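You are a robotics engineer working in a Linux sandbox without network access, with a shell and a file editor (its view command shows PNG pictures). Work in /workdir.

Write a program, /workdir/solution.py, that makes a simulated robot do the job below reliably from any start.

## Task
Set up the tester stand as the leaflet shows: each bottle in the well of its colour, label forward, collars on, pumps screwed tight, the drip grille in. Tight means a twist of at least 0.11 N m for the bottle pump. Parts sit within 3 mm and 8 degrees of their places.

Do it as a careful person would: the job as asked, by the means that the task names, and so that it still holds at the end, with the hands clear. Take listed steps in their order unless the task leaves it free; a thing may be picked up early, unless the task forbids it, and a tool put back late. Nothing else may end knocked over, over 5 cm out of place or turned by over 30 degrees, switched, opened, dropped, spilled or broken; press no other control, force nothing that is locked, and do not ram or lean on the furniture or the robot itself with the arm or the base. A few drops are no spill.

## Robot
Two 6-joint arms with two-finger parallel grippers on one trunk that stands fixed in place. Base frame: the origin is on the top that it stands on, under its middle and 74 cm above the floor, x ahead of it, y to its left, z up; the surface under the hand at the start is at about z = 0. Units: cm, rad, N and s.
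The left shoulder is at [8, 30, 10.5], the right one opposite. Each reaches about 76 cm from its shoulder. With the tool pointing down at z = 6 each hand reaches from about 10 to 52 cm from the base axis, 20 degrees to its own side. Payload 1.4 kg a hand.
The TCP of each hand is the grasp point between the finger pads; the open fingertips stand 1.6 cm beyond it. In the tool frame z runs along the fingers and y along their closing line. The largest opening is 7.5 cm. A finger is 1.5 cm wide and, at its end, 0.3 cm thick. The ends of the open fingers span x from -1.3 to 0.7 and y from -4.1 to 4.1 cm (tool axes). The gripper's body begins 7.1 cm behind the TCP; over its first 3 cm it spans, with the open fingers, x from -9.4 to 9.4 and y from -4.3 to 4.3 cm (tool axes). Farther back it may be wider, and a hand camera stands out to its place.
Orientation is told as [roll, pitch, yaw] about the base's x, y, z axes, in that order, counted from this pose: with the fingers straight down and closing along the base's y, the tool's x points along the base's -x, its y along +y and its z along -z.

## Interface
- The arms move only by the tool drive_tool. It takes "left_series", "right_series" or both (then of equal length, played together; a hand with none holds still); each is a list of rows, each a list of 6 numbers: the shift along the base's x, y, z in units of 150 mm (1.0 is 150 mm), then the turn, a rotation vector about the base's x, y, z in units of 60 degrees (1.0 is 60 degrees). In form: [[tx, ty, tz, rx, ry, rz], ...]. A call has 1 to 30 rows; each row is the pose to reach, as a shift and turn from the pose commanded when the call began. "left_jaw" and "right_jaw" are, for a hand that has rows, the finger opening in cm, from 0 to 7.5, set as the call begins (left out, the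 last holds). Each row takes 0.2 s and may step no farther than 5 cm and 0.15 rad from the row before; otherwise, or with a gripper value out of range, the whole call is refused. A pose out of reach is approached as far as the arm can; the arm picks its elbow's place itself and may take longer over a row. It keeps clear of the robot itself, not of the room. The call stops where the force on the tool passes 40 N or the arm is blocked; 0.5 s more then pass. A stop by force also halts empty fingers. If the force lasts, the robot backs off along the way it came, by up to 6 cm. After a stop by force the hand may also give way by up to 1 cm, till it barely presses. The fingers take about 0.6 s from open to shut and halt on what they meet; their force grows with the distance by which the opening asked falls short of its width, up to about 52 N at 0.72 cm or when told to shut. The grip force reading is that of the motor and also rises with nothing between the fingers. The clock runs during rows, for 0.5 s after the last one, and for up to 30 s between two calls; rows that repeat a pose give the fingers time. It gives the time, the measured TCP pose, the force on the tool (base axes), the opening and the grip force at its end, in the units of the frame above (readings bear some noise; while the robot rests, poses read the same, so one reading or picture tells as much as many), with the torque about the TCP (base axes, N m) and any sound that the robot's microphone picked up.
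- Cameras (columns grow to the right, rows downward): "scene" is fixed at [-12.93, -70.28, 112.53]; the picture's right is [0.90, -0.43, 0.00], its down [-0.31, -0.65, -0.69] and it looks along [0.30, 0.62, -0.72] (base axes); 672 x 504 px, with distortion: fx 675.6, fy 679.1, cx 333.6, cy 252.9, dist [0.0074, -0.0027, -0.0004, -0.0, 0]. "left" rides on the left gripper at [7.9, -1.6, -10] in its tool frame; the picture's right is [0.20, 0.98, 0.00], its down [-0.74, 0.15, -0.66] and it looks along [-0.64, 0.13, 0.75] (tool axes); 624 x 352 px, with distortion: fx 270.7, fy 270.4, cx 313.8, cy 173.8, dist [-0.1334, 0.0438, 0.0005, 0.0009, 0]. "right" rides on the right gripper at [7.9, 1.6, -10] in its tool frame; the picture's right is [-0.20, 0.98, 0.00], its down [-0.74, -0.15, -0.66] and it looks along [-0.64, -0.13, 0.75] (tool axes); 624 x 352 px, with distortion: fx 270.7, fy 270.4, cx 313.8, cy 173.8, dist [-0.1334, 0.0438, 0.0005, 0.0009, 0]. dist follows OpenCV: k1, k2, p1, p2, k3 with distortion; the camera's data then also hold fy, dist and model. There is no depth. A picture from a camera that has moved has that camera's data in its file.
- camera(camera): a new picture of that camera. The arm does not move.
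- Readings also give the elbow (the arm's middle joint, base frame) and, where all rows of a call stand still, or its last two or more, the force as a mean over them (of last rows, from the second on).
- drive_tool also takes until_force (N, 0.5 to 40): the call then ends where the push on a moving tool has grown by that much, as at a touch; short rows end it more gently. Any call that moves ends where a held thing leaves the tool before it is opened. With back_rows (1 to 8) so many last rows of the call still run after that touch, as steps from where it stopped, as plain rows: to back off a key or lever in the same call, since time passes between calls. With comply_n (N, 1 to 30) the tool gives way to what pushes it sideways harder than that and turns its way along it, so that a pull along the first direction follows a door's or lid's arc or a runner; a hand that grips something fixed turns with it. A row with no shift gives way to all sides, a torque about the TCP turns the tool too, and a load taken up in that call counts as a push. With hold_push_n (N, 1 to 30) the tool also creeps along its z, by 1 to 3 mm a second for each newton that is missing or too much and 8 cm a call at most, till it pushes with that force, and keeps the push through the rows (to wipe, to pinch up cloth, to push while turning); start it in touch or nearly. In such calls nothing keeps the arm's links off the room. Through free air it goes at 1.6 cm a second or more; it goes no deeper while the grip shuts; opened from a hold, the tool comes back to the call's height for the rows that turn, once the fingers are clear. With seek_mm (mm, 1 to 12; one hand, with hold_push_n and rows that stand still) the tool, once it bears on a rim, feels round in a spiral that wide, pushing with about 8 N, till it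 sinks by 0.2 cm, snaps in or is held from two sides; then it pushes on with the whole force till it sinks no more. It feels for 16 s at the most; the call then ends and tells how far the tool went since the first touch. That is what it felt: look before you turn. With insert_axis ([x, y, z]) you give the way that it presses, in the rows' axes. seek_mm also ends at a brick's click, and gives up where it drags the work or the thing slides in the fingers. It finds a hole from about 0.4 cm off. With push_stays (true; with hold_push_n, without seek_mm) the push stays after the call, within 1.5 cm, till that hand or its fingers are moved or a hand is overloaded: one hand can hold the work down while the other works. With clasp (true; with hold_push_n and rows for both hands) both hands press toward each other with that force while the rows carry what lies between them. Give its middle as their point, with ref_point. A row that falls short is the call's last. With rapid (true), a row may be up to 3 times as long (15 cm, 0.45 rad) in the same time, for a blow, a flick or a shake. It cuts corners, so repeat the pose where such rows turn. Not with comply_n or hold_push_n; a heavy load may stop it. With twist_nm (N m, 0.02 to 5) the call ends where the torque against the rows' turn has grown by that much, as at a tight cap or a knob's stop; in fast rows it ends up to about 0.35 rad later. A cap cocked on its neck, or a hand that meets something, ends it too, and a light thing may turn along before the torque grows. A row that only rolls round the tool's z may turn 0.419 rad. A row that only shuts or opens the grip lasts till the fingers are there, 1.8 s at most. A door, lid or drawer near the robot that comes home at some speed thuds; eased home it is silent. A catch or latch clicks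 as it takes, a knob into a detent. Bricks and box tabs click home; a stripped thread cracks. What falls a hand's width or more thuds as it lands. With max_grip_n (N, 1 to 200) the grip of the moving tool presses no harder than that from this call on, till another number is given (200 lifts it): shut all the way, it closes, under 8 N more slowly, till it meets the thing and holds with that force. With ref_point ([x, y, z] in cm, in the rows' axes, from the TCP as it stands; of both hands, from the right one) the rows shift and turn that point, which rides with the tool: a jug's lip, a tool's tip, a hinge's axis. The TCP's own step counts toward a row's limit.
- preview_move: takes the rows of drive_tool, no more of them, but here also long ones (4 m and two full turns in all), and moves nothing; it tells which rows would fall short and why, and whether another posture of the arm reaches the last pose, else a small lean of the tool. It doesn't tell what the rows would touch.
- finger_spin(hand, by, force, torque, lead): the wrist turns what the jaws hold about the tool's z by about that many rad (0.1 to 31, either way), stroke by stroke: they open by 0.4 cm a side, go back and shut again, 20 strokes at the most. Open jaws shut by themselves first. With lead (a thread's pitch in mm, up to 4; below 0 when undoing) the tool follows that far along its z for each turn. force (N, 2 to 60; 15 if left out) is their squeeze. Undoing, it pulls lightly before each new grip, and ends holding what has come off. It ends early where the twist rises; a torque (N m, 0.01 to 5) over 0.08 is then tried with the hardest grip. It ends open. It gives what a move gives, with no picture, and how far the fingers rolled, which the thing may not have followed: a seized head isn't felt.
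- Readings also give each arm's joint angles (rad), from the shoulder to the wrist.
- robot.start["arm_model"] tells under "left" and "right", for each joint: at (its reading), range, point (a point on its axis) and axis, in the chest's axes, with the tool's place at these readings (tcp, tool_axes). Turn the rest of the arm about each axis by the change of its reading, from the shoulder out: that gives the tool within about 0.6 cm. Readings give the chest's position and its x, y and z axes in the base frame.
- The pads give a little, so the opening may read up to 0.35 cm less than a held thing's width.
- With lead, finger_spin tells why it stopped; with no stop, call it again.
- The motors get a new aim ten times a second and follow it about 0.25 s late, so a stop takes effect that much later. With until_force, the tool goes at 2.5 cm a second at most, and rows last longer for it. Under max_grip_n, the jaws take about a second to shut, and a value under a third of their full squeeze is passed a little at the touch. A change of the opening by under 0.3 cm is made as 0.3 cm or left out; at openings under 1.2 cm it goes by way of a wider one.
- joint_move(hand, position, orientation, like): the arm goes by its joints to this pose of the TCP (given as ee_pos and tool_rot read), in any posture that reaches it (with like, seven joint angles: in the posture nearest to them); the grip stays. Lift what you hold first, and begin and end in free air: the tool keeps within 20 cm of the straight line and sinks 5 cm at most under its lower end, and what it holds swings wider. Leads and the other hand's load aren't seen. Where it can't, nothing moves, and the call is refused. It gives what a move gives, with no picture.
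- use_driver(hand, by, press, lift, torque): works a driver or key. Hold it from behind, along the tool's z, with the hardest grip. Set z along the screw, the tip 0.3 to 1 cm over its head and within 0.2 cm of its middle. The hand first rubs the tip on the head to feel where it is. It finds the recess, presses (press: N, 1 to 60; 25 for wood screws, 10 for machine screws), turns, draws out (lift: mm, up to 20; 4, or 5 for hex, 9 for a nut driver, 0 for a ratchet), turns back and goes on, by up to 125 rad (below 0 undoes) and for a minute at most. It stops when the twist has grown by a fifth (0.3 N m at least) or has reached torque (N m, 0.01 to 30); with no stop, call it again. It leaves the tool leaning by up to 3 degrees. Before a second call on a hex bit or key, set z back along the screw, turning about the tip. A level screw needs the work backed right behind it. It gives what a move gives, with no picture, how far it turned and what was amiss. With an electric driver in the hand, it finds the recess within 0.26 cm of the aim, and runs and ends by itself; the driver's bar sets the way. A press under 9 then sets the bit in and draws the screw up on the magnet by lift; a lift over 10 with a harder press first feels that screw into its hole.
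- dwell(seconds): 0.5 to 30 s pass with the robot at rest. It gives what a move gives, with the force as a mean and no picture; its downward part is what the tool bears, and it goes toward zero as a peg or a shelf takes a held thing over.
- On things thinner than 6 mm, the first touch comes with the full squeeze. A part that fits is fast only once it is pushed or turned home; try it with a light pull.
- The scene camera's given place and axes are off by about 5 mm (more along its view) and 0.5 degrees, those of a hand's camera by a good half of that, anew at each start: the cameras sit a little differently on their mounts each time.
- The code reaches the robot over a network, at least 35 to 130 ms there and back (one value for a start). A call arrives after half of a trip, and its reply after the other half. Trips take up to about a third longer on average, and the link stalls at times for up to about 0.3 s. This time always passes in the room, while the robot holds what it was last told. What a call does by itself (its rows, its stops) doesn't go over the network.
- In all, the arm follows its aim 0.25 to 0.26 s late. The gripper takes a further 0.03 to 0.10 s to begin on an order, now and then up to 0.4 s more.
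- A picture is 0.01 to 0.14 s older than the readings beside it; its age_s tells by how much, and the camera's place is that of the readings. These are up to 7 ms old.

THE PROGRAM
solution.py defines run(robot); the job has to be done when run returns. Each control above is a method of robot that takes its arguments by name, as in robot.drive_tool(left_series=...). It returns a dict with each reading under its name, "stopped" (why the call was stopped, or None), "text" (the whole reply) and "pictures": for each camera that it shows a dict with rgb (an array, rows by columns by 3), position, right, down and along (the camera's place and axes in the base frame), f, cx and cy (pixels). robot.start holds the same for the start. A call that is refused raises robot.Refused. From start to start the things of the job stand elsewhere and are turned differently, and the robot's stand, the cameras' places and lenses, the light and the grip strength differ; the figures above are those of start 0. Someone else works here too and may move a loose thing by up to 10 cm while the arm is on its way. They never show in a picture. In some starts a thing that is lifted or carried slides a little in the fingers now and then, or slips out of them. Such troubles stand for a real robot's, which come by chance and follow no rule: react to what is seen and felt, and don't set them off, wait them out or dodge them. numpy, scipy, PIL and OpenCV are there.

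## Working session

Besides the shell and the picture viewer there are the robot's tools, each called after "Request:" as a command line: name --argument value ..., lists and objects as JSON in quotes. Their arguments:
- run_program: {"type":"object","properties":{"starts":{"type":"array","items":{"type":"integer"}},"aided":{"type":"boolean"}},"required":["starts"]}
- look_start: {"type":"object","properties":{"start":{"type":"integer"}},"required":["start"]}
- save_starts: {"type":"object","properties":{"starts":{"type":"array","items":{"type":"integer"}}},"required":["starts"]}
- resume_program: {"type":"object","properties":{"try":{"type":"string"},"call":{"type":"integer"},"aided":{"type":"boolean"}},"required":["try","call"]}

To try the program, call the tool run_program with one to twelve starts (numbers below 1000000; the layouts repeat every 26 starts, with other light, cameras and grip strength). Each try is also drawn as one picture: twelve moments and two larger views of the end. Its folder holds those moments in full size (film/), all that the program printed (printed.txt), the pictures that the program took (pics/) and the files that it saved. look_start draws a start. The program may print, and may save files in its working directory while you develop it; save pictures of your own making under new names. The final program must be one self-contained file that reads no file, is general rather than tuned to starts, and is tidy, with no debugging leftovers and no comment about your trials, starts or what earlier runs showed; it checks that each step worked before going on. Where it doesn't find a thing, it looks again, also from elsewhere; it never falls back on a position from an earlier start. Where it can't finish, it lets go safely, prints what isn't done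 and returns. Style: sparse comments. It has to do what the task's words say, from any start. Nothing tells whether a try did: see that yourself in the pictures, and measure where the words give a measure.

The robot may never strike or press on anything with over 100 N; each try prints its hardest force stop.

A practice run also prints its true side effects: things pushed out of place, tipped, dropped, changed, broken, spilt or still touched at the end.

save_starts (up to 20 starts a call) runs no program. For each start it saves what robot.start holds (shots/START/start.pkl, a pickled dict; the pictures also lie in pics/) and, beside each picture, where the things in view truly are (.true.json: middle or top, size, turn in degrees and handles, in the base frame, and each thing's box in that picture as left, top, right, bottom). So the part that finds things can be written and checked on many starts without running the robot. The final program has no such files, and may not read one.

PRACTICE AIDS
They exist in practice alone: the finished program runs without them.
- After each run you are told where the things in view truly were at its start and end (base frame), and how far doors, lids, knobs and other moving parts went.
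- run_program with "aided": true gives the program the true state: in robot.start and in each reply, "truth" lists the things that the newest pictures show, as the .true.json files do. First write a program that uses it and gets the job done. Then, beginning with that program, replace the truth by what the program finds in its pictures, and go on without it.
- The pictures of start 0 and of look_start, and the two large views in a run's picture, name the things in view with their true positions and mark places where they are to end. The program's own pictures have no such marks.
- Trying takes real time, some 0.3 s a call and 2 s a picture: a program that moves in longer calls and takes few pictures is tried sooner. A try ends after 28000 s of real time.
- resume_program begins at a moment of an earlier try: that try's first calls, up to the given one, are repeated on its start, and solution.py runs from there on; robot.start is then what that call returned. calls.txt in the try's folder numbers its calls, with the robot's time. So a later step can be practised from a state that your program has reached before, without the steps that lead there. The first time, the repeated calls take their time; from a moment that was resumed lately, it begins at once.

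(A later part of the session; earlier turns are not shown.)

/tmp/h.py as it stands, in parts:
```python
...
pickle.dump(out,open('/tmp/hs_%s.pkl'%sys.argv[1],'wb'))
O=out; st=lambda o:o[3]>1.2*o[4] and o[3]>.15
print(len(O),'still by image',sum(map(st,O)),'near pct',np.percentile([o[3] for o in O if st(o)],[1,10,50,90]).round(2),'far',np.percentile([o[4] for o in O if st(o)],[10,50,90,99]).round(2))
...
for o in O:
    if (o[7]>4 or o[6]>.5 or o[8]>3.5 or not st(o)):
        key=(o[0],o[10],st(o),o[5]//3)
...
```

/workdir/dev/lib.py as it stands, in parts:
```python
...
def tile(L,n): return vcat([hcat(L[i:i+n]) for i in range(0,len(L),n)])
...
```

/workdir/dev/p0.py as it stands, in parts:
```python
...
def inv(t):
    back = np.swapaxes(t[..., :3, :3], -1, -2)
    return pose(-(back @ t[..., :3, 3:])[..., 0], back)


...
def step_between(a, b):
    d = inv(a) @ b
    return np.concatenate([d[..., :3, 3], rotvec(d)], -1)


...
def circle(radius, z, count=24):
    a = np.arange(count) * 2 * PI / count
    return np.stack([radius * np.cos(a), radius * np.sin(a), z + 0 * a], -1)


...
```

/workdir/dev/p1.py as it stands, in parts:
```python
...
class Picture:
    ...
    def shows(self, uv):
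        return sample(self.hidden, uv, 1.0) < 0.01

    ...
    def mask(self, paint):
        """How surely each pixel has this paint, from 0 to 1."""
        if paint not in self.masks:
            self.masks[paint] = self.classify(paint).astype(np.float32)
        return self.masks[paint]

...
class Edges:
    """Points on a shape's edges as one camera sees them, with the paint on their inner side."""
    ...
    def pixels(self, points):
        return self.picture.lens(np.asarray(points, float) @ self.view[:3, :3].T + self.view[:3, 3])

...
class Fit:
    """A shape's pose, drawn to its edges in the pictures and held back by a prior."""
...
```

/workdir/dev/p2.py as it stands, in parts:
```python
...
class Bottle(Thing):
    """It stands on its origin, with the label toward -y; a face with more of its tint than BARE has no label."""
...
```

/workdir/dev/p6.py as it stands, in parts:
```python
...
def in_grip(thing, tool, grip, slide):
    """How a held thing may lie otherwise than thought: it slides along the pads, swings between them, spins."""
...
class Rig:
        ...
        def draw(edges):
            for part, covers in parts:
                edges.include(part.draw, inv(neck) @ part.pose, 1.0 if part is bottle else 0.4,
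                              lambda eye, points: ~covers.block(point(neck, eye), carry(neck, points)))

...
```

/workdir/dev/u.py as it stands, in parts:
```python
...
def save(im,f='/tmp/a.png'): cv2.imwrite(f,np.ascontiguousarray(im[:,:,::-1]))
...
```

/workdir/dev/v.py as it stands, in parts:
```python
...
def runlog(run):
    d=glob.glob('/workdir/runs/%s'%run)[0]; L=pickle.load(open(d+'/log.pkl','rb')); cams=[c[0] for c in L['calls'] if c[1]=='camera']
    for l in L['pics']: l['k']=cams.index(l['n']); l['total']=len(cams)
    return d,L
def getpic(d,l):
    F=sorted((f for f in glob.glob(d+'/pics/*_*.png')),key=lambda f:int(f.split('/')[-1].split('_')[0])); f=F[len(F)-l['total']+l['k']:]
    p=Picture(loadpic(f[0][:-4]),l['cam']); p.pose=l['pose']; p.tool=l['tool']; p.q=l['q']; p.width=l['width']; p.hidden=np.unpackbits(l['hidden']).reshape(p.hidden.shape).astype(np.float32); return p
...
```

View /tmp/a.png

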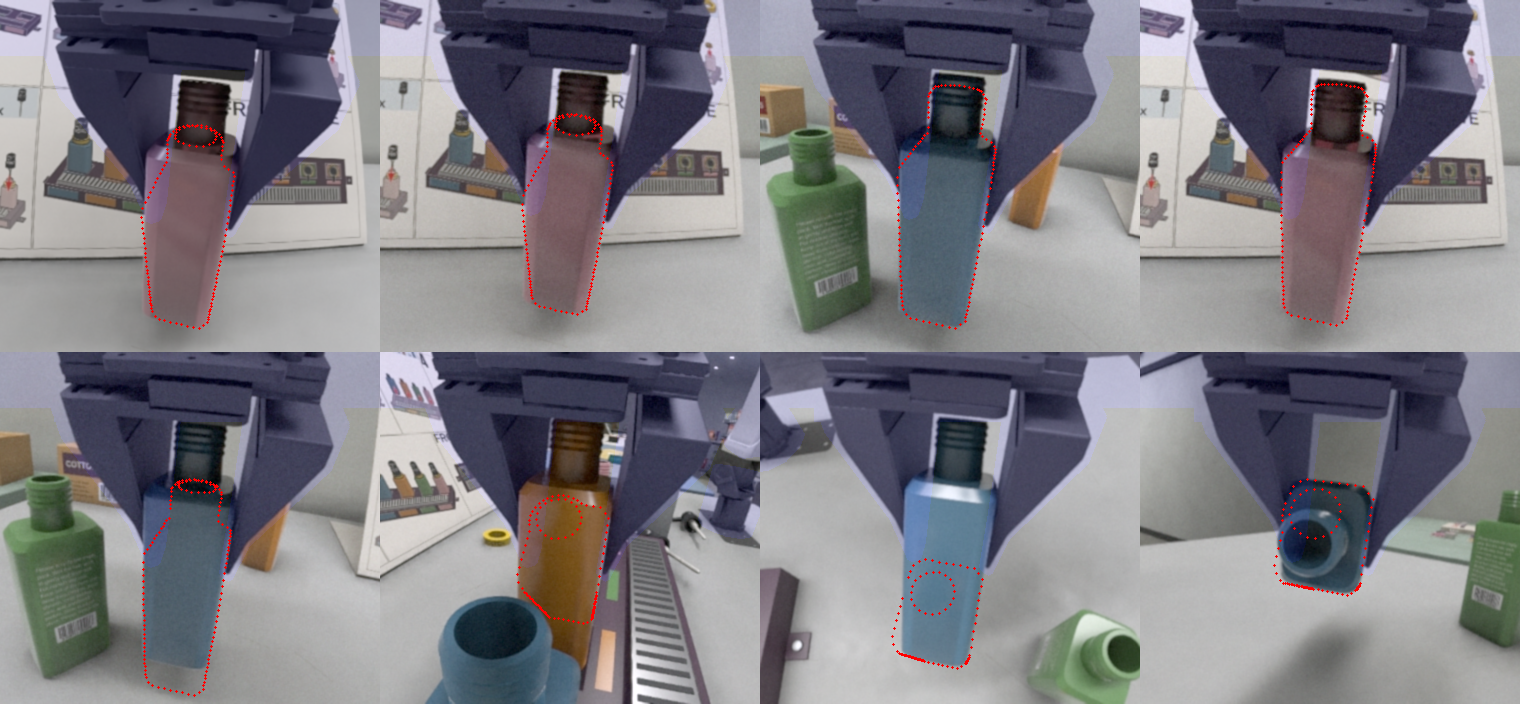

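```bash
cd /workdir/dev; cat > /tmp/f.py <<'E'
from v import *
T=[];U=[]
for run,n,c in (('041_start51',106,'pink'),('038_start2001',79,'blue'),('038_start25',82,'blue'),('041_start77',104,'blue'),('038_start2012',209,'orange')):
    d,L=runlog(run); l=min(L['pics'],key=lambda l:abs(l['n']-n)); p=getpic(d,l)
    t=Bottle(l['tool']@l['grip'][l['cam']],c); g=l['grip'][l['cam']]
    def fit(slide,r): return Fit(t.draw,t.pose,[p],in_grip(t,l['tool'],g,slide),r)
    a,b=fit(.07,(4,3,2,2)),fit(.35,(12,7,4,3,2))
    print(run,n,'best q %.2f sup %.0f'%(a.quality,a.support),'near q %.2f sup %.0f'%(b.quality,b.support),step_between(t.pose,b.pose).round(2))
    for base,O in (((255*np.clip(p.rgb*.62,0,1)**.7).astype(np.uint8),T),(np.repeat((255*p.mask('any '+c))[...,None],3,2).astype(np.uint8),U)):
        im=cv2.resize(base,None,fx=2,fy=2,interpolation=cv2.INTER_CUBIC)
        e=Edges(p,inv(p.pose)@t.pose); t.draw(e)
        for _,P,_,_ in e.parts:
            for q in e.pixels(P): cv2.circle(im,(int(2*q[0]+.5),int(2*q[1]+.5)),1,(255,0,0) if p.shows(q) else (0,255,255),-1)
        O.append(im[::-1,::-1][100:,490:790].copy())
save(tile(T+U,5))
E
PYTHONPATH=.:$PYTHONPATH python /tmp/f.py
```

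```text
041_start51 106 best q 0.45 sup 31 near q 0.59 sup 41 [-0.36 -0.09  0.15 -0.01  0.05 -0.  ]
038_start2001 79 best q 0.49 sup 35 near q 0.63 sup 45 [-0.46 -0.05 -0.05 -0.    0.12  0.  ]
038_start25 82 best q 0.51 sup 34 near q 0.63 sup 44 [-0.43 -0.03 -0.   -0.01  0.13  0.  ]
041_start77 104 best q 0.49 sup 33 near q 0.67 sup 41 [ 0.18 -0.02  0.22 -0.    0.05  0.  ]
038_start2012 209 best q 0.35 sup 23 near q 0.35 sup 23 [-0.   -0.    0.03 -0.   -0.02  0.  ]
```

View /tmp/a.png

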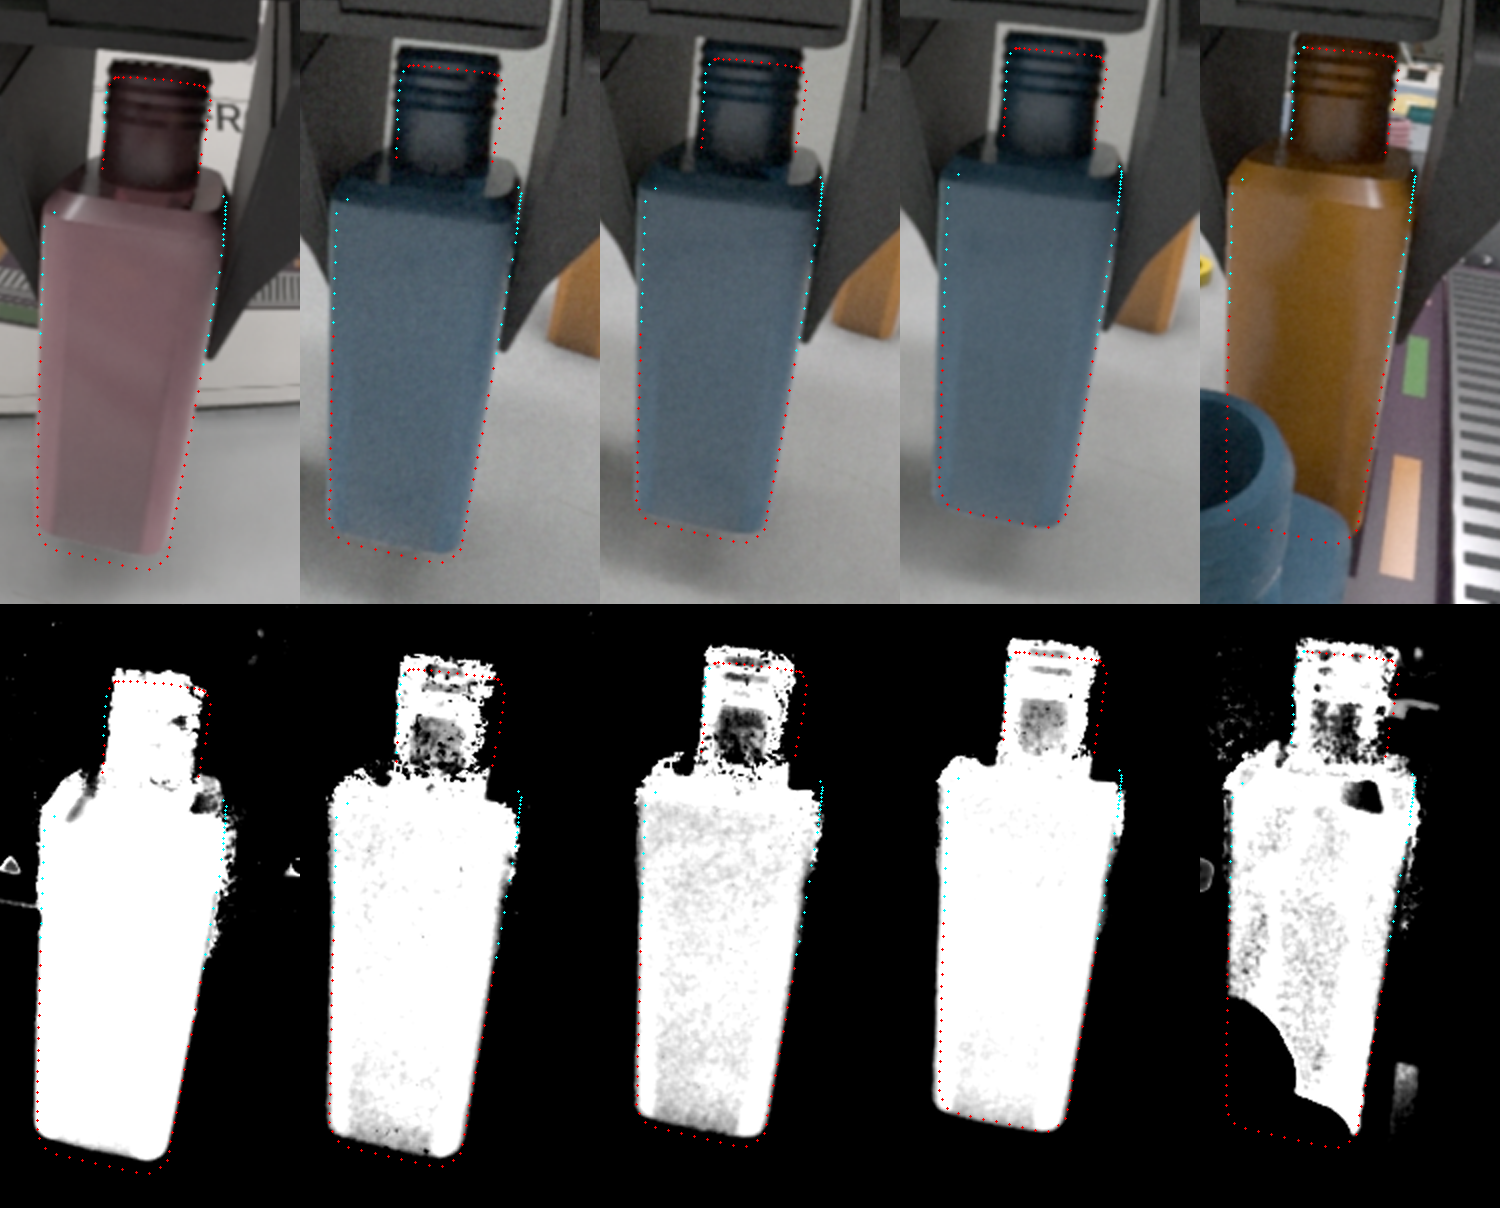

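```bash
cd /workdir/dev; sed -i 's/^st=.*//; s/st=lambda o:o\[3\]>1.2\*o\[4\] and o\[3\]>.15/st=lambda o:o[3]>1.6*o[4] and o[3]>.12/; s/if (o\[7\]>4 or o\[6\]>.5 or o\[8\]>3.5 or not st(o)):/if (o[7]>5 or o[6]>.5 or o[8]>4.5 or not st(o)):/' /tmp/h.py; PYTHONPATH=.:$PYTHONPATH python /tmp/h.py Pump; PYTHONPATH=.:$PYTHONPATH python /tmp/h.py Collar
```

```text
831 still by image 719 near pct [0.12 0.15 0.21 0.37] far [0.04 0.06 0.1  0.15]
0372001 341   near 0.12 far 0.07 s 0 | est 2.0 14 | true tilt 1 d 0.1 STILL
0372001 345   near 0.13 far 0.12 s 0 | est 0.0 2 | true tilt 0 d 1.3 
0372001 358   near 0.15 far 0.09 s 0 | est 2.3 16 | true tilt 0 d 0.4 STILL
0372001 362   near 0.06 far 0.04 s -2 | est 0.0 2 | true tilt 14 d 2.0 
0372001 364   near 0.04 far 0.10 s 14 | est 0.0 2 | true tilt 5 d 1.7 
0372012 539   near 0.13 far 0.05 s 0 | est 2.6 149 | true tilt 0 d 0.7 STILL
0372012 639   near 0.15 far 0.10 s 1 | est 2.9 15 | true tilt 0 d 1.1 
0372012 644   near 0.15 far 0.09 s 0 | est 2.9 14 | true tilt 0 d 1.0 STILL
0372012 754   near 0.13 far 0.05 s 0 | est 2.8 105 | true tilt 1 d 0.9 STILL
0372012 838   near 0.07 far 0.13 s -18 | est 0.1 3 | true tilt 3 d 1.3 
0372012 866   near 0.19 far 0.05 s 0 | est 2.8 91 | true tilt 1 d 1.0 STILL
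0372014 514   near 0.08 far 0.05 s 0 | est 2.7 134 | true tilt 0 d 0.9 
0372014 516   near 0.09 far 0.07 s -1 | est 2.7 134 | true tilt 0 d 0.9 
0372014 521   near 0.08 far 0.10 s 4 | est 2.7 134 | true tilt 0 d 0.9 
0372014 606   near 0.09 far 0.07 s 0 | est 0.0 1 | true tilt 0 d 0.8 
0372014 608   near 0.11 far 0.06 s -1 | est 0.0 0 | true tilt 1 d 0.7 
0372014 613   near 0.15 far 0.06 s 0 | est 3.0 119 | true tilt 0 d 1.1 STILL
0372014 618   near 0.10 far 0.06 s 0 | est 2.5 119 | true tilt 0 d 0.7 
0372014 731   near 0.25 far 0.08 s 0 | est 2.7 180 | true tilt 0 d 0.8 STILL
0372014 815   near 0.31 far 0.08 s 0 | est 0.1 6 | true tilt 0 d 0.8 STILL
0372014 842   near 0.20 far 0.06 s 0 | est 3.1 120 | true tilt 1 d 1.2 STILL
0372014 849   near 0.12 far 0.07 s -1 | est 2.6 119 | true tilt 0 d 0.7 
0372015 575   near 0.15 far 0.08 s 0 | est 3.3 119 | true tilt 1 d 1.4 STILL
0372015 579   near 0.12 far 0.04 s -1 | est 2.6 119 | true tilt 1 d 0.8 
0372015 583   near 0.12 far 0.05 s 0 | est 2.7 120 | true tilt 1 d 0.8 
0372015 585   near 0.17 far 0.06 s 0 | est 2.7 119 | true tilt 1 d 0.8 STILL
0372015 667   near 0.26 far 0.04 s 0 | est 0.0 0 | true tilt 5 d 1.1 STILL
0372015 691   near 0.24 far 0.06 s 0 | est 3.6 150 | true tilt 1 d 1.7 STILL
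0372015 839   near 0.16 far 0.07 s 0 | est 3.5 30 | true tilt 1 d 1.6 STILL
0372015 986   near 0.20 far 0.06 s 0 | est 3.4 150 | true tilt 1 d 1.5 STILL
0372015 993   near 0.09 far 0.07 s -1 | est 3.1 151 | true tilt 1 d 1.2 
0372015 996   near 0.13 far 0.07 s 0 | est 3.1 151 | true tilt 2 d 1.2 STILL
0372019 332   near 0.22 far 0.06 s 0 | est 2.9 0 | true tilt 0 d 1.0 STILL
0372019 412   near 0.20 far 0.10 s 0 | est 2.8 104 | true tilt 0 d 0.9 STILL
0372019 507   near 0.11 far 0.05 s 0 | est 2.3 29 | true tilt 0 d 0.5 
0372019 510   near 0.18 far 0.08 s 0 | est 2.7 29 | true tilt 0 d 0.9 STILL
0372019 517   near 0.09 far 0.06 s 0 | est 2.8 30 | true tilt 1 d 0.9 
0372019 522   near 0.14 far 0.07 s 0 | est 2.3 30 | true tilt 0 d 0.4 STILL
0372019 527   near 0.12 far 0.11 s -1 | est 2.5 29 | true tilt 0 d 0.7 
0372019 531   near 0.16 far 0.03 s 0 | est 3.9 29 | true tilt 0 d 1.9 STILL
0372019 539   near 0.09 far 0.05 s 0 | est 2.8 29 | true tilt 0 d 1.0 
0372019 543   near 0.19 far 0.05 s 0 | est 3.5 30 | true tilt 0 d 1.6 STILL
0372019 553   near 0.10 far 0.05 s 0 | est 2.8 30 | true tilt 2 d 0.8 
0372019 557   near 0.14 far 0.04 s 0 | est 3.8 30 | true tilt 1 d 1.8 STILL
0372019 560   near 0.10 far 0.04 s 0 | est 2.9 30 | true tilt 2 d 0.9 
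0372019 565   near 0.11 far 0.05 s -1 | est 2.4 31 | true tilt 1 d 0.7 
0372019 570   near 0.10 far 0.03 s 0 | est 2.3 30 | true tilt 0 d 0.7 
0372019 575   near 0.13 far 0.03 s 0 | est 2.7 31 | true tilt 0 d 0.9 STILL
0372019 661   near 0.22 far 0.06 s 0 | est 2.9 14 | true tilt 0 d 1.0 STILL
0372019 670   near 0.17 far 0.08 s -1 | est 2.6 15 | true tilt 0 d 0.7 STILL
0372021 352   near 0.25 far 0.10 s 0 | est 2.5 180 | true tilt 0 d 0.6 STILL
0372021 449   near 0.27 far 0.10 s 0 | est 2.8 75 | true tilt 0 d 1.0 STILL
0372021 534   near 0.27 far 0.09 s 0 | est 2.9 16 | true tilt 0 d 1.0 STILL
0372021 643   near 0.23 far 0.06 s 0 | est 2.3 46 | true tilt 1 d 0.6 STILL
0372025 320   near 0.18 far 0.06 s -1 | est 2.8 121 | true tilt 0 d 0.9 STILL
0372025 325   near 0.14 far 0.06 s 0 | est 2.6 120 | true tilt 1 d 0.7 STILL
0372025 438   near 0.20 far 0.06 s 0 | est 3.0 29 | true tilt 1 d 1.2 STILL
0372025 532   near 0.43 far 0.10 s 0 | est 3.0 76 | true tilt 1 d 1.1 STILL
0372025 660   near 0.20 far 0.08 s 0 | est 2.8 1 | true tilt 0 d 1.0 STILL
0372027 419   near 0.17 far 0.08 s -1 | est 2.7 178 | true tilt 0 d 0.8 STILL
0372027 485   near 0.05 far 0.05 s -7 | est 1.6 17 | true tilt 0 d 0.4 
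0372027 489   near 0.03 far 0.05 s -20 | est 0.0 1 | true tilt 0 d 1.3 
0372027 493   near 0.05 far 0.05 s 13 | est 0.0 1 | true tilt 4 d 0.8 
0372027 611   near 0.11 far 0.05 s 0 | est 2.9 150 | true tilt 1 d 1.0 
0372027 724   near 0.37 far 0.10 s 0 | est 2.8 1 | true tilt 1 d 0.9 STILL
0372027 753   near 0.40 far 0.08 s -1 | est 3.2 3 | true tilt 0 d 1.2 STILL
0372027 823   near 0.05 far 0.27 s 3 | est 0.1 1 | true tilt 4 d 0.9 
0372027 828   near 0.03 far 0.09 s -23 | est 0.1 1 | true tilt 20 d 1.6 
0372027 833   near -0.04 far 0.10 s 5 | est 0.3 21 | true tilt 39 d 1.8 
0372027 835   near 0.04 far 0.05 s -23 | est 0.3 21 | true tilt 37 d 1.9 
0372027 858   near 0.47 far 0.17 s 0 | est 0.0 1 | true tilt 5 d 0.7 STILL
0372027 889   near 0.17 far 0.03 s 0 | est 2.8 18 | true tilt 89 d 8.7 STILL
0372027 929   near 0.18 far 0.05 s 0 | est 2.6 31 | true tilt 89 d 8.5 STILL
0372027 1043   near 0.18 far 0.05 s 0 | est 2.9 45 | true tilt 1 d 1.0 STILL
0372027 1152   near 0.17 far 0.06 s 0 | est 2.8 119 | true tilt 132 d 8.9 STILL
0372027 1198   near 0.02 far 0.09 s 18 | est 0.4 6 | true tilt 9 d 1.1 
0372027 1221   near 0.15 far 0.10 s -1 | est 2.6 16 | true tilt 127 d 8.6 
0372027 1273   near 0.14 far 0.11 s 0 | est 3.0 120 | true tilt 140 d 9.1 
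0372027 1348   near 0.16 far 0.05 s 0 | est 2.7 29 | true tilt 1 d 8.4 STILL
0372027 1437   near 0.15 far 0.04 s 0 | est 3.1 29 | true tilt 0 d 8.2 STILL
0372027 1505   near 0.28 far 0.04 s 0 | est 0.0 1 | true tilt 22 d 1.0 STILL
0372027 1530   near 0.17 far 0.05 s -1 | est 2.9 14 | true tilt 0 d 8.0 STILL
0382001 362   near 0.16 far 0.05 s -1 | est 2.7 60 | true tilt 1 d 0.9 STILL
0382001 367   near 0.07 far 0.05 s 2 | est 3.0 60 | true tilt 0 d 1.1 
0382001 464   near 0.15 far 0.08 s 0 | est 2.8 119 | true tilt 1 d 0.9 STILL
0382001 539   near 0.28 far 0.08 s 0 | est 0.0 0 | true tilt 10 d 1.5 STILL
0382001 572   near 0.19 far 0.05 s 1 | est 3.1 45 | true tilt 1 d 1.2 STILL
0382001 674   near 0.27 far 0.11 s 0 | est 0.0 1 | true tilt 21 d 0.8 STILL
0382001 699   near 0.15 far 0.04 s 0 | est 2.9 14 | true tilt 1 d 1.0 STILL
0382012 512   near 0.16 far 0.07 s 0 | est 3.2 29 | true tilt 1 d 1.3 STILL
0382012 520   near 0.12 far 0.05 s 0 | est 2.8 29 | true tilt 0 d 0.9 
0382012 612   near 0.04 far 0.11 s -20 | est 0.0 2 | true tilt 3 d 1.2 
0382012 644   near 0.19 far 0.05 s 0 | est 3.1 166 | true tilt 0 d 1.2 STILL
0382012 719   near 0.25 far 0.08 s 1 | est 2.8 136 | true tilt 0 d 1.0 STILL
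0382012 811   near -0.03 far 0.17 s -7 | est 0.0 0 | true tilt 1 d 12.2 
0382012 838   near 0.22 far 0.07 s 0 | est 2.9 15 | true tilt 0 d 1.0 STILL
0382027 420   near 0.17 far 0.15 s -2 | est 0.0 0 | true tilt 2 d 0.9 
0382027 427   near 0.17 far 0.17 s -10 | est 0.0 0 | true tilt 2 d 1.1 
0382027 432   near 0.22 far 0.19 s 0 | est 0.0 0 | true tilt 3 d 1.0 
0382027 437   near 0.14 far 0.13 s -1 | est 0.0 0 | true tilt 3 d 1.1 
0382027 444   near 0.14 far 0.18 s -12 | est 0.0 0 | true tilt 5 d 1.1 
0382027 451   near 0.03 far 0.08 s -2 | est 0.0 0 | true tilt 1 d 0.9 
0382027 456   near 0.22 far 0.17 s 0 | est 0.0 0 | true tilt 2 d 1.2 
0382027 461   near 0.16 far 0.19 s -11 | est 0.0 0 | true tilt 2 d 1.0 
0382027 523   near 0.09 far 0.03 s 0 | est 3.4 89 | true tilt 2 d 1.6 
0382027 525   near 0.18 far 0.10 s 0 | est 3.2 90 | true tilt 1 d 1.4 STILL
0382027 630   near 0.00 far 0.00 s -25 | est 0.0 0 | true tilt 1 d 0.7 
0382027 654   near 0.21 far 0.06 s -1 | est 3.1 90 | true tilt 1 d 1.2 STILL
0382027 659   near 0.14 far 0.11 s -1 | est 2.8 90 | true tilt 1 d 0.9 
0382027 749   near 0.17 far 0.08 s 0 | est 3.0 46 | true tilt 0 d 1.1 STILL
0382027 753   near 0.09 far 0.04 s 0 | est 2.8 45 | true tilt 0 d 0.9 
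0382027 756   near 0.14 far 0.07 s 0 | est 2.8 46 | true tilt 0 d 0.9 STILL
0382027 823   near 0.11 far 0.04 s -1 | est 0.1 2 | true tilt 0 d 0.7 
0382027 825   near 0.10 far 0.04 s 0 | est 0.1 4 | true tilt 0 d 0.7 
0382027 830   near 0.12 far 0.06 s 0 | est 3.0 60 | true tilt 0 d 1.1 STILL
0382027 834   near 0.05 far 0.07 s -3 | est 2.8 60 | true tilt 1 d 0.9 
03825 404   near 0.12 far 0.07 s 0 | est 2.6 150 | true tilt 1 d 0.7 
03825 407   near 0.17 far 0.06 s 0 | est 2.9 150 | true tilt 1 d 1.0 STILL
03825 488   near 0.11 far 0.05 s 1 | est 0.1 1 | true tilt 0 d 1.0 
03825 493   near 0.16 far 0.06 s 0 | est 2.8 75 | true tilt 1 d 1.0 STILL
03825 631   near 0.28 far 0.06 s -2 | est 0.1 6 | true tilt 7 d 0.7 STILL
03825 674   near 0.30 far 0.09 s 0 | est 3.2 2 | true tilt 1 d 1.3 STILL
0410 312   near 0.15 far 0.05 s 0 | est 2.8 165 | true tilt 0 d 0.9 STILL
0410 317   near 0.12 far 0.05 s 1 | est 2.6 165 | true tilt 0 d 0.7 
0410 321   near 0.15 far 0.06 s 0 | est 2.8 165 | true tilt 0 d 1.0 STILL
0410 455   near 0.20 far 0.06 s 0 | est 3.0 149 | true tilt 0 d 1.1 STILL
0410 537   near 0.04 far 0.09 s -17 | est 2.1 16 | true tilt 1 d 0.3 
0410 547   near 0.07 far 0.07 s 9 | est 2.3 16 | true tilt 1 d 0.3 
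0410 658   near 0.22 far 0.06 s 0 | est 3.3 105 | true tilt 1 d 1.4 STILL
04112 502   near 0.22 far 0.07 s 0 | est 2.8 45 | true tilt 0 d 0.9 STILL
04112 611   near 0.23 far 0.06 s 0 | est 3.2 16 | true tilt 0 d 1.3 STILL
04112 702   near -0.04 far 0.21 s -13 | est 2.0 16 | true tilt 2 d 2.9 
04112 703   near -0.03 far 0.06 s 13 | est 2.0 16 | true tilt 2 d 3.2 
04112 731   near 0.28 far 0.05 s 0 | est 2.9 120 | true tilt 1 d 1.0 STILL
04112 823   near 0.27 far 0.08 s 0 | est 0.4 5 | true tilt 0 d 0.8 STILL
04113 415   near 0.15 far 0.07 s 1 | est 3.0 164 | true tilt 1 d 1.2 STILL
04113 500   near 0.27 far 0.06 s 0 | est 0.0 0 | true tilt 8 d 0.8 STILL
04113 524   near 0.17 far 0.08 s 0 | est 3.2 60 | true tilt 0 d 1.4 STILL
04113 679   near 0.20 far 0.04 s 0 | est 3.3 90 | true tilt 1 d 1.4 STILL
04113 812   near 0.39 far 0.07 s 0 | est 0.1 16 | true tilt 1 d 0.8 STILL
04113 836   near 0.19 far 0.03 s 0 | est 3.5 121 | true tilt 1 d 1.6 STILL
0412015 410   near 0.16 far 0.07 s 0 | est 3.1 135 | true tilt 1 d 1.2 STILL
0412015 495   near 0.18 far 0.05 s 0 | est 0.0 1 | true tilt 7 d 2.7 STILL
0412015 525   near 0.10 far 0.06 s 0 | est 0.1 1 | true tilt 1 d 0.8 
0412015 530   near 0.18 far 0.07 s 0 | est 3.3 90 | true tilt 1 d 1.4 STILL
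0412015 539   near 0.11 far 0.05 s 1 | est 2.8 90 | true tilt 0 d 0.9 
0412015 542   near 0.13 far 0.05 s 0 | est 2.9 90 | true tilt 0 d 1.0 STILL
0412015 640   near 0.22 far 0.20 s 0 | est 0.0 1 | true tilt 0 d 0.8 
0412015 667   near 0.14 far 0.06 s 0 | est 3.5 76 | true tilt 0 d 1.6 STILL
0412015 855   near 0.16 far 0.05 s 0 | est 3.5 105 | true tilt 0 d 1.6 STILL
0412035 362   near 0.22 far 0.07 s 0 | est 2.9 75 | true tilt 0 d 1.0 STILL
0412035 377   near 0.12 far 0.06 s 0 | est 2.9 74 | true tilt 1 d 1.0 
0412035 481   near 0.11 far 0.07 s 0 | est 0.0 0 | true tilt 0 d 0.7 
0412035 489   near 0.16 far 0.05 s 0 | est 2.9 74 | true tilt 0 d 1.0 STILL
0412035 579   near 0.18 far 0.05 s 0 | est 3.5 14 | true tilt 1 d 1.7 STILL
0412035 682   near 0.14 far 0.07 s -1 | est 2.7 47 | true tilt 0 d 1.0 STILL
0412035 685   near 0.17 far 0.07 s 0 | est 2.8 47 | true tilt 0 d 0.9 STILL
04125 390   near 0.14 far 0.21 s -2 | est 0.0 0 | true tilt 2 d 2.0 
04125 397   near 0.27 far 0.07 s 0 | est 0.2 5 | true tilt 2 d 1.3 STILL
04125 449   near 0.05 far 0.17 s -4 | est 2.8 178 | true tilt 2 d 1.0 
04125 557   near 0.16 far 0.05 s 0 | est 2.7 119 | true tilt 0 d 0.8 STILL
04125 643   near 0.14 far 0.03 s 0 | est 3.0 60 | true tilt 1 d 1.2 STILL
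04125 738   near 0.15 far 0.06 s 0 | est 3.1 1 | true tilt 1 d 1.2 STILL
04151 367   near 0.19 far 0.08 s 0 | est 2.9 61 | true tilt 3 d 1.1 STILL
04151 372   near 0.18 far 0.12 s 1 | est 3.0 61 | true tilt 2 d 1.2 
04151 502   near 0.34 far 0.04 s 0 | est 3.2 76 | true tilt 0 d 1.3 STILL
04151 575   near 0.19 far 0.20 s -5 | est 0.0 0 | true tilt 2 d 0.8 
04151 599   near 0.29 far 0.10 s 0 | est 3.2 179 | true tilt 1 d 1.4 STILL
04151 695   near 0.27 far 0.07 s 0 | est 3.0 61 | true tilt 0 d 1.2 STILL
04177 448   near 0.11 far 0.16 s -14 | est 2.8 179 | true tilt 1 d 0.9 
04177 457   near 0.21 far 0.14 s 0 | est 2.9 179 | true tilt 1 d 1.0 
04177 555   near 0.09 far 0.05 s -1 | est 2.9 134 | true tilt 0 d 1.0 
04177 563   near 0.14 far 0.06 s 0 | est 2.9 134 | true tilt 0 d 1.0 STILL
04177 657   near 0.21 far 0.06 s 0 | est 3.3 74 | true tilt 1 d 1.4 STILL
04177 745   near 0.10 far 0.07 s 0 | est 0.0 1 | true tilt 0 d 0.8 
04177 752   near 0.14 far 0.06 s 0 | est 2.9 30 | true tilt 0 d 1.0 STILL
04177 757   near 0.09 far 0.04 s 1 | est 2.7 30 | true tilt 0 d 0.8 
04225 404   near 0.14 far 0.05 s 0 | est 3.0 76 | true tilt 0 d 1.1 STILL
04225 505   near 0.10 far 0.05 s 0 | est 0.0 1 | true tilt 1 d 0.8 
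04225 513   near 0.16 far 0.05 s -1 | est 3.0 59 | true tilt 0 d 1.1 STILL
04225 609   near 0.47 far 0.11 s 0 | est 2.9 120 | true tilt 3 d 1.0 STILL
04225 675   near 0.15 far 0.10 s 0 | est 0.1 3 | true tilt 1 d 1.1 
04225 704   near 0.17 far 0.05 s 0 | est 2.9 44 | true tilt 0 d 1.1 STILL
0423000 367   near 0.34 far 0.10 s 0 | est 2.7 165 | true tilt 0 d 0.9 STILL
0423000 479   near 0.25 far 0.09 s 0 | est 2.8 29 | true tilt 0 d 1.0 STILL
0423000 593   near 0.23 far 0.06 s 0 | est 2.9 89 | true tilt 0 d 1.0 STILL
0423000 701   near 0.19 far 0.06 s 0 | est 2.9 105 | true tilt 0 d 1.0 STILL
0423001 393   near 0.14 far 0.06 s 0 | est 2.7 46 | true tilt 1 d 0.8 STILL
0423001 403   near 0.10 far 0.06 s 0 | est 2.8 46 | true tilt 0 d 0.9 
0423001 405   near 0.12 far 0.04 s 0 | est 2.8 46 | true tilt 0 d 0.9 STILL
0423001 495   near 0.18 far 0.04 s 0 | est 2.9 73 | true tilt 0 d 1.0 STILL
0423001 615   near 0.05 far 0.16 s -4 | est 2.8 120 | true tilt 0 d 0.9 
0423001 618   near 0.06 far 0.15 s -3 | est 2.8 120 | true tilt 0 d 0.9 
0423001 723   near 0.23 far 0.07 s 0 | est 3.0 14 | true tilt 0 d 1.1 STILL
0423002 457   near 0.18 far 0.08 s 0 | est 2.8 105 | true tilt 0 d 0.9 STILL
0423002 548   near 0.17 far 0.04 s 0 | est 3.1 30 | true tilt 0 d 1.2 STILL
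0423002 640   near 0.48 far 0.17 s 0 | est 0.2 87 | true tilt 1 d 0.8 STILL
0423002 669   near 0.25 far 0.05 s 0 | est 3.2 179 | true tilt 0 d 1.3 STILL
0423002 778   near 0.19 far 0.07 s 0 | est 2.7 136 | true tilt 0 d 0.8 STILL
0423003 322   near 0.25 far 0.09 s 0 | est 2.9 165 | true tilt 1 d 1.1 STILL
0423003 439   near 0.32 far 0.05 s 0 | est 3.2 60 | true tilt 0 d 1.3 STILL
0423003 447   near 0.20 far 0.13 s 0 | est 2.8 60 | true tilt 0 d 0.9 
0423003 450   near 0.27 far 0.05 s 0 | est 2.8 60 | true tilt 0 d 0.9 STILL
0423003 574   near 0.25 far 0.07 s 0 | est 3.6 60 | true tilt 1 d 1.8 STILL
0423003 716   near 0.23 far 0.07 s 0 | est 0.6 3 | true tilt 0 d 0.9 STILL
0423003 734   near 0.26 far 0.07 s 0 | est 0.2 6 | true tilt 1 d 0.8 STILL
0423004 369   near 0.13 far 0.07 s 1 | est 2.5 90 | true tilt 1 d 0.7 STILL
0423004 487   near 0.18 far 0.05 s 0 | est 3.1 120 | true tilt 0 d 1.2 STILL
0423004 492   near 0.10 far 0.06 s 2 | est 2.7 120 | true tilt 0 d 0.8 
0423004 579   near 0.18 far 0.07 s 0 | est 2.9 75 | true tilt 0 d 1.0 STILL
0423004 660   near 0.42 far 0.14 s 1 | est 0.2 6 | true tilt 0 d 0.8 STILL
0423004 689   near 0.14 far 0.05 s 0 | est 2.7 1 | true tilt 0 d 0.9 STILL
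0423004 694   near 0.11 far 0.07 s 2 | est 2.6 1 | true tilt 1 d 0.7 
0423004 699   near 0.18 far 0.03 s 0 | est 2.9 1 | true tilt 0 d 1.1 STILL
0423005 314   near 0.20 far 0.07 s 0 | est 3.0 74 | true tilt 180 d 1.1 STILL
0423005 319   near 0.18 far 0.12 s -1 | est 2.8 74 | true tilt 180 d 0.9 
0423005 321   near 0.22 far 0.11 s 0 | est 2.8 74 | true tilt 179 d 0.9 STILL
0423005 411   near 0.21 far 0.06 s 0 | est 3.3 60 | true tilt 0 d 1.4 STILL
0423005 519   near 0.30 far 0.10 s 0 | est 3.0 164 | true tilt 1 d 1.1 STILL
0423005 616   near 0.22 far 0.08 s 0 | est 2.8 180 | true tilt 0 d 0.9 STILL
0423006 471   near 0.30 far 0.04 s 0 | est 3.4 14 | true tilt 1 d 1.5 STILL
0423006 573   near 0.25 far 0.06 s 0 | est 3.1 165 | true tilt 0 d 1.2 STILL
0423006 658   near 0.33 far 0.05 s 0 | est 3.5 150 | true tilt 1 d 1.6 STILL
0423006 771   near 0.25 far 0.07 s 0 | est 3.2 107 | true tilt 1 d 1.3 STILL
0423007 504   near 0.15 far 0.05 s 0 | est 2.8 75 | true tilt 0 d 0.9 STILL
0423007 586   near 0.16 far 0.06 s 0 | est 2.5 164 | true tilt 1 d 0.7 STILL
0423007 591   near 0.12 far 0.06 s -1 | est 2.6 165 | true tilt 1 d 0.7 
0423007 595   near 0.16 far 0.05 s 1 | est 2.5 165 | true tilt 0 d 0.7 STILL
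0423007 659   near 0.11 far 0.08 s 0 | est 0.0 1 | true tilt 0 d 0.7 
0423007 664   near 0.14 far 0.05 s 0 | est 2.8 120 | true tilt 1 d 1.0 STILL
0423007 762   near 0.15 far 0.06 s 0 | est 2.7 44 | true tilt 0 d 0.8 STILL
0423007 767   near 0.18 far 0.12 s 0 | est 2.6 44 | true tilt 0 d 0.7 
0423008 344   near 0.19 far 0.11 s 0 | est 2.4 165 | true tilt 1 d 0.6 STILL
0423008 347   near 0.20 far 0.09 s -1 | est 2.5 165 | true tilt 0 d 0.7 STILL
0423008 352   near 0.18 far 0.07 s 0 | est 2.5 166 | true tilt 0 d 0.7 STILL
0423008 480   near 0.21 far 0.06 s 0 | est 2.4 46 | true tilt 1 d 0.6 STILL
0423008 495   near 0.17 far 0.06 s -1 | est 1.9 45 | true tilt 0 d 0.4 STILL
0423008 566   near 0.30 far 0.07 s 0 | est 3.2 90 | true tilt 1 d 1.4 STILL
0423008 636   near 0.25 far 0.09 s 0 | est 2.9 179 | true tilt 0 d 1.0 STILL
0423009 340   near 0.12 far 0.04 s -1 | est 0.1 2 | true tilt 1 d 1.1 
0423009 347   near 0.10 far 0.04 s 0 | est 3.1 165 | true tilt 1 d 1.2 
0423009 354   near 0.15 far 0.05 s 1 | est 2.9 165 | true tilt 0 d 1.0 STILL
0423009 447   near 0.16 far 0.05 s 0 | est 3.0 90 | true tilt 1 d 1.1 STILL
0423009 449   near 0.12 far 0.05 s 0 | est 3.0 90 | true tilt 0 d 1.1 
0423009 531   near 0.14 far 0.04 s 0 | est 3.3 30 | true tilt 1 d 1.4 STILL
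0423009 533   near 0.13 far 0.07 s -1 | est 2.9 29 | true tilt 0 d 1.0 STILL
0423009 536   near 0.11 far 0.07 s -2 | est 2.8 29 | true tilt 0 d 0.9 
0423009 635   near 0.15 far 0.06 s 1 | est 2.2 60 | true tilt 1 d 0.3 STILL
0423015 368   near 0.42 far 0.21 s 0 | est 0.8 4 | true tilt 0 d 1.2 STILL
0423015 392   near 0.57 far 0.39 s 0 | est 3.7 14 | true tilt 4 d 1.8 
0423015 478   near 0.14 far 0.05 s 0 | est 3.1 150 | true tilt 0 d 1.2 STILL
0423015 612   near 0.28 far 0.08 s 0 | est 3.4 60 | true tilt 1 d 1.5 STILL
0423015 721   near 0.16 far 0.10 s 0 | est 3.0 165 | true tilt 1 d 1.1 STILL
0423015 726   near 0.12 far 0.09 s 0 | est 3.0 165 | true tilt 1 d 1.2 
0423015 731   near 0.18 far 0.07 s 0 | est 3.1 165 | true tilt 1 d 1.3 STILL
0423015 735   near 0.12 far 0.12 s -14 | est 2.9 165 | true tilt 1 d 1.0 
550 still by image 452 near pct [0.32 0.47 0.6  0.73] far [0.1  0.18 0.33 0.42]
0372001 237   near 0.44 far 0.43 s 0 | est 0.0 0 | true tilt 1 d 0.2 
0372001 309   near 0.51 far 0.33 s 0 | est 0.0 0 | true tilt 1 d 0.4 
0372014 340   near 0.44 far 0.54 s 13 | est 0.0 1 | true tilt 0 d 0.3 
0372014 342   near 0.46 far 0.40 s 1 | est 0.0 1 | true tilt 0 d 0.3 
0372014 347   near 0.46 far 0.48 s 13 | est 0.0 1 | true tilt 0 d 0.3 
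0372014 381   near 0.55 far 0.45 s 1 | est 0.0 1 | true tilt 0 d 0.3 
0372015 399   near 0.38 far 0.27 s 0 | est 0.0 0 | true tilt 1 d 0.2 
0372015 476   near 0.58 far 0.41 s -1 | est 0.0 1 | true tilt 1 d 0.2 
0372015 480   near 0.54 far 0.63 s 17 | est 0.0 1 | true tilt 0 d 0.2 
0372015 482   near 0.53 far 0.51 s -1 | est 0.1 1 | true tilt 0 d 0.2 
0372015 516   near 0.62 far 0.41 s 0 | est 0.3 13 | true tilt 3 d 0.2 
0372015 519   near 0.00 far 0.00 s -25 | est 0.3 12 | true tilt 1 d 0.2 
0372015 526   near 0.60 far 0.09 s 0 | est 0.3 12 | true tilt 0 d 0.3 STILL
0372019 214   near 0.65 far 0.58 s 0 | est 0.0 0 | true tilt 1 d 0.1 
0372019 221   near 0.69 far 0.71 s 9 | est 0.0 0 | true tilt 1 d 0.1 
0372019 276   near 0.60 far 0.47 s 1 | est 0.0 0 | true tilt 1 d 0.2 
0372019 296   near 0.77 far 0.58 s 0 | est 0.1 0 | true tilt 1 d 0.4 
0372021 309   near 0.65 far 0.53 s 0 | est 0.0 0 | true tilt 0 d 0.4 
0372025 215   near 0.58 far 0.40 s 0 | est 0.0 0 | true tilt 0 d 0.3 
0372025 264   near 0.60 far 0.43 s 0 | est 0.0 0 | true tilt 1 d 0.1 
0372027 239   near 0.45 far 0.30 s 0 | est 0.0 0 | true tilt 1 d 0.3 
0382001 220   near 0.65 far 0.43 s 0 | est 0.0 0 | true tilt 1 d 0.4 
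0382001 246   near 0.23 far 0.22 s 1 | est 0.0 0 | true tilt 1 d 0.2 
0382001 274   near 0.41 far 0.30 s 0 | est 0.0 0 | true tilt 0 d 0.1 
0382001 308   near 0.61 far 0.38 s 0 | est 0.0 0 | true tilt 0 d 0.4 
0382012 311   near 0.46 far 0.45 s 0 | est 0.0 0 | true tilt 0 d 0.2 
0382012 345   near 0.49 far 0.46 s 0 | est 0.0 0 | true tilt 1 d 0.2 
0382012 440   near 0.59 far 0.38 s 0 | est 0.0 1 | true tilt 0 d 0.2 
0382012 466   near 0.59 far 0.43 s 0 | est 0.0 0 | true tilt 1 d 0.2 
0382027 317   near 0.44 far 0.37 s 0 | est 0.0 0 | true tilt 1 d 0.2 
03825 304   near 0.49 far 0.35 s 1 | est 0.0 0 | true tilt 0 d 0.2 
03825 345   near 0.51 far 0.32 s 1 | est 0.0 0 | true tilt 1 d 0.5 
04112 300   near 0.66 far 0.42 s 0 | est 0.0 0 | true tilt 1 d 0.1 
04112 320   near 0.59 far 0.44 s 0 | est 0.0 0 | true tilt 0 d 0.2 
04112 408   near 0.69 far 0.50 s 0 | est 0.0 0 | true tilt 0 d 0.2 
0412035 326   near 0.26 far 0.18 s 0 | est 0.0 1 | true tilt 0 d 0.2 
0412035 331   near 0.20 far 0.21 s 21 | est 0.0 0 | true tilt 1 d 0.2 
04125 286   near 0.60 far 0.45 s 0 | est 0.0 0 | true tilt 1 d 0.3 
04125 336   near 0.55 far 0.43 s 0 | est 0.0 0 | true tilt 0 d 0.3 
04151 259   near 0.62 far 0.42 s 0 | est 0.0 0 | true tilt 0 d 0.3 
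04151 319   near 0.68 far 0.49 s 0 | est 0.0 0 | true tilt 2 d 0.4 
04177 360   near 0.32 far 0.54 s 12 | est 0.0 0 | true tilt 1 d 0.1 
04225 262   near 0.57 far 0.39 s 0 | est 0.0 0 | true tilt 0 d 0.2 
04225 313   near 0.33 far 0.31 s 0 | est 0.0 0 | true tilt 1 d 0.3 
0423000 225   near 0.62 far 0.40 s 0 | est 0.0 0 | true tilt 0 d 0.2 
0423000 256   near 0.49 far 0.38 s 0 | est 0.0 0 | true tilt 0 d 0.1 
0423001 281   near 0.35 far 0.29 s 0 | est 0.0 0 | true tilt 0 d 0.1 
0423001 286   near 0.40 far 0.52 s 12 | est 0.0 0 | true tilt 1 d 0.1 
0423001 329   near 0.81 far 0.56 s 0 | est 0.0 0 | true tilt 1 d 0.3 
0423002 422   near 0.37 far 0.24 s 0 | est 0.0 0 | true tilt 1 d 0.1 
0423002 427   near 0.00 far 0.00 s -25 | est 0.0 1 | true tilt 1 d 0.1 
0423002 429   near -0.63 far 0.00 s -3 | est 0.1 0 | true tilt 0 d 0.1 
0423003 207   near 0.68 far 0.68 s 0 | est 0.0 0 | true tilt 0 d 0.0 
0423003 241   near 0.64 far 0.40 s 0 | est 0.0 0 | true tilt 1 d 0.1 
0423004 253   near 0.39 far 0.45 s 19 | est 0.1 1 | true tilt 1 d 0.4 
0423004 306   near 0.00 far 0.00 s -25 | est 0.1 1 | true tilt 1 d 0.2 
0423005 219   near 0.55 far 0.45 s 0 | est 0.1 0 | true tilt 0 d 0.2 
0423005 287   near 0.64 far 0.14 s 0 | est 0.0 0 | true tilt 179 d 0.1 STILL
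0423005 292   near 0.64 far 0.48 s 0 | est 0.0 0 | true tilt 180 d 0.2 
0423007 313   near 0.56 far 0.49 s 0 | est 0.1 0 | true tilt 0 d 0.1 
0423007 429   near 0.65 far 0.60 s 0 | est 0.0 0 | true tilt 0 d 0.2 
0423008 227   near 0.47 far 0.50 s 12 | est 0.0 0 | true tilt 1 d 0.4 
0423009 243   near 0.62 far 0.41 s 0 | est 0.0 0 | true tilt 1 d 0.2 
0423009 298   near 0.54 far 0.38 s 1 | est 0.0 0 | true tilt 1 d 0.3 
0423009 316   near 0.64 far 0.41 s 0 | est 0.0 0 | true tilt 1 d 0.2 
```

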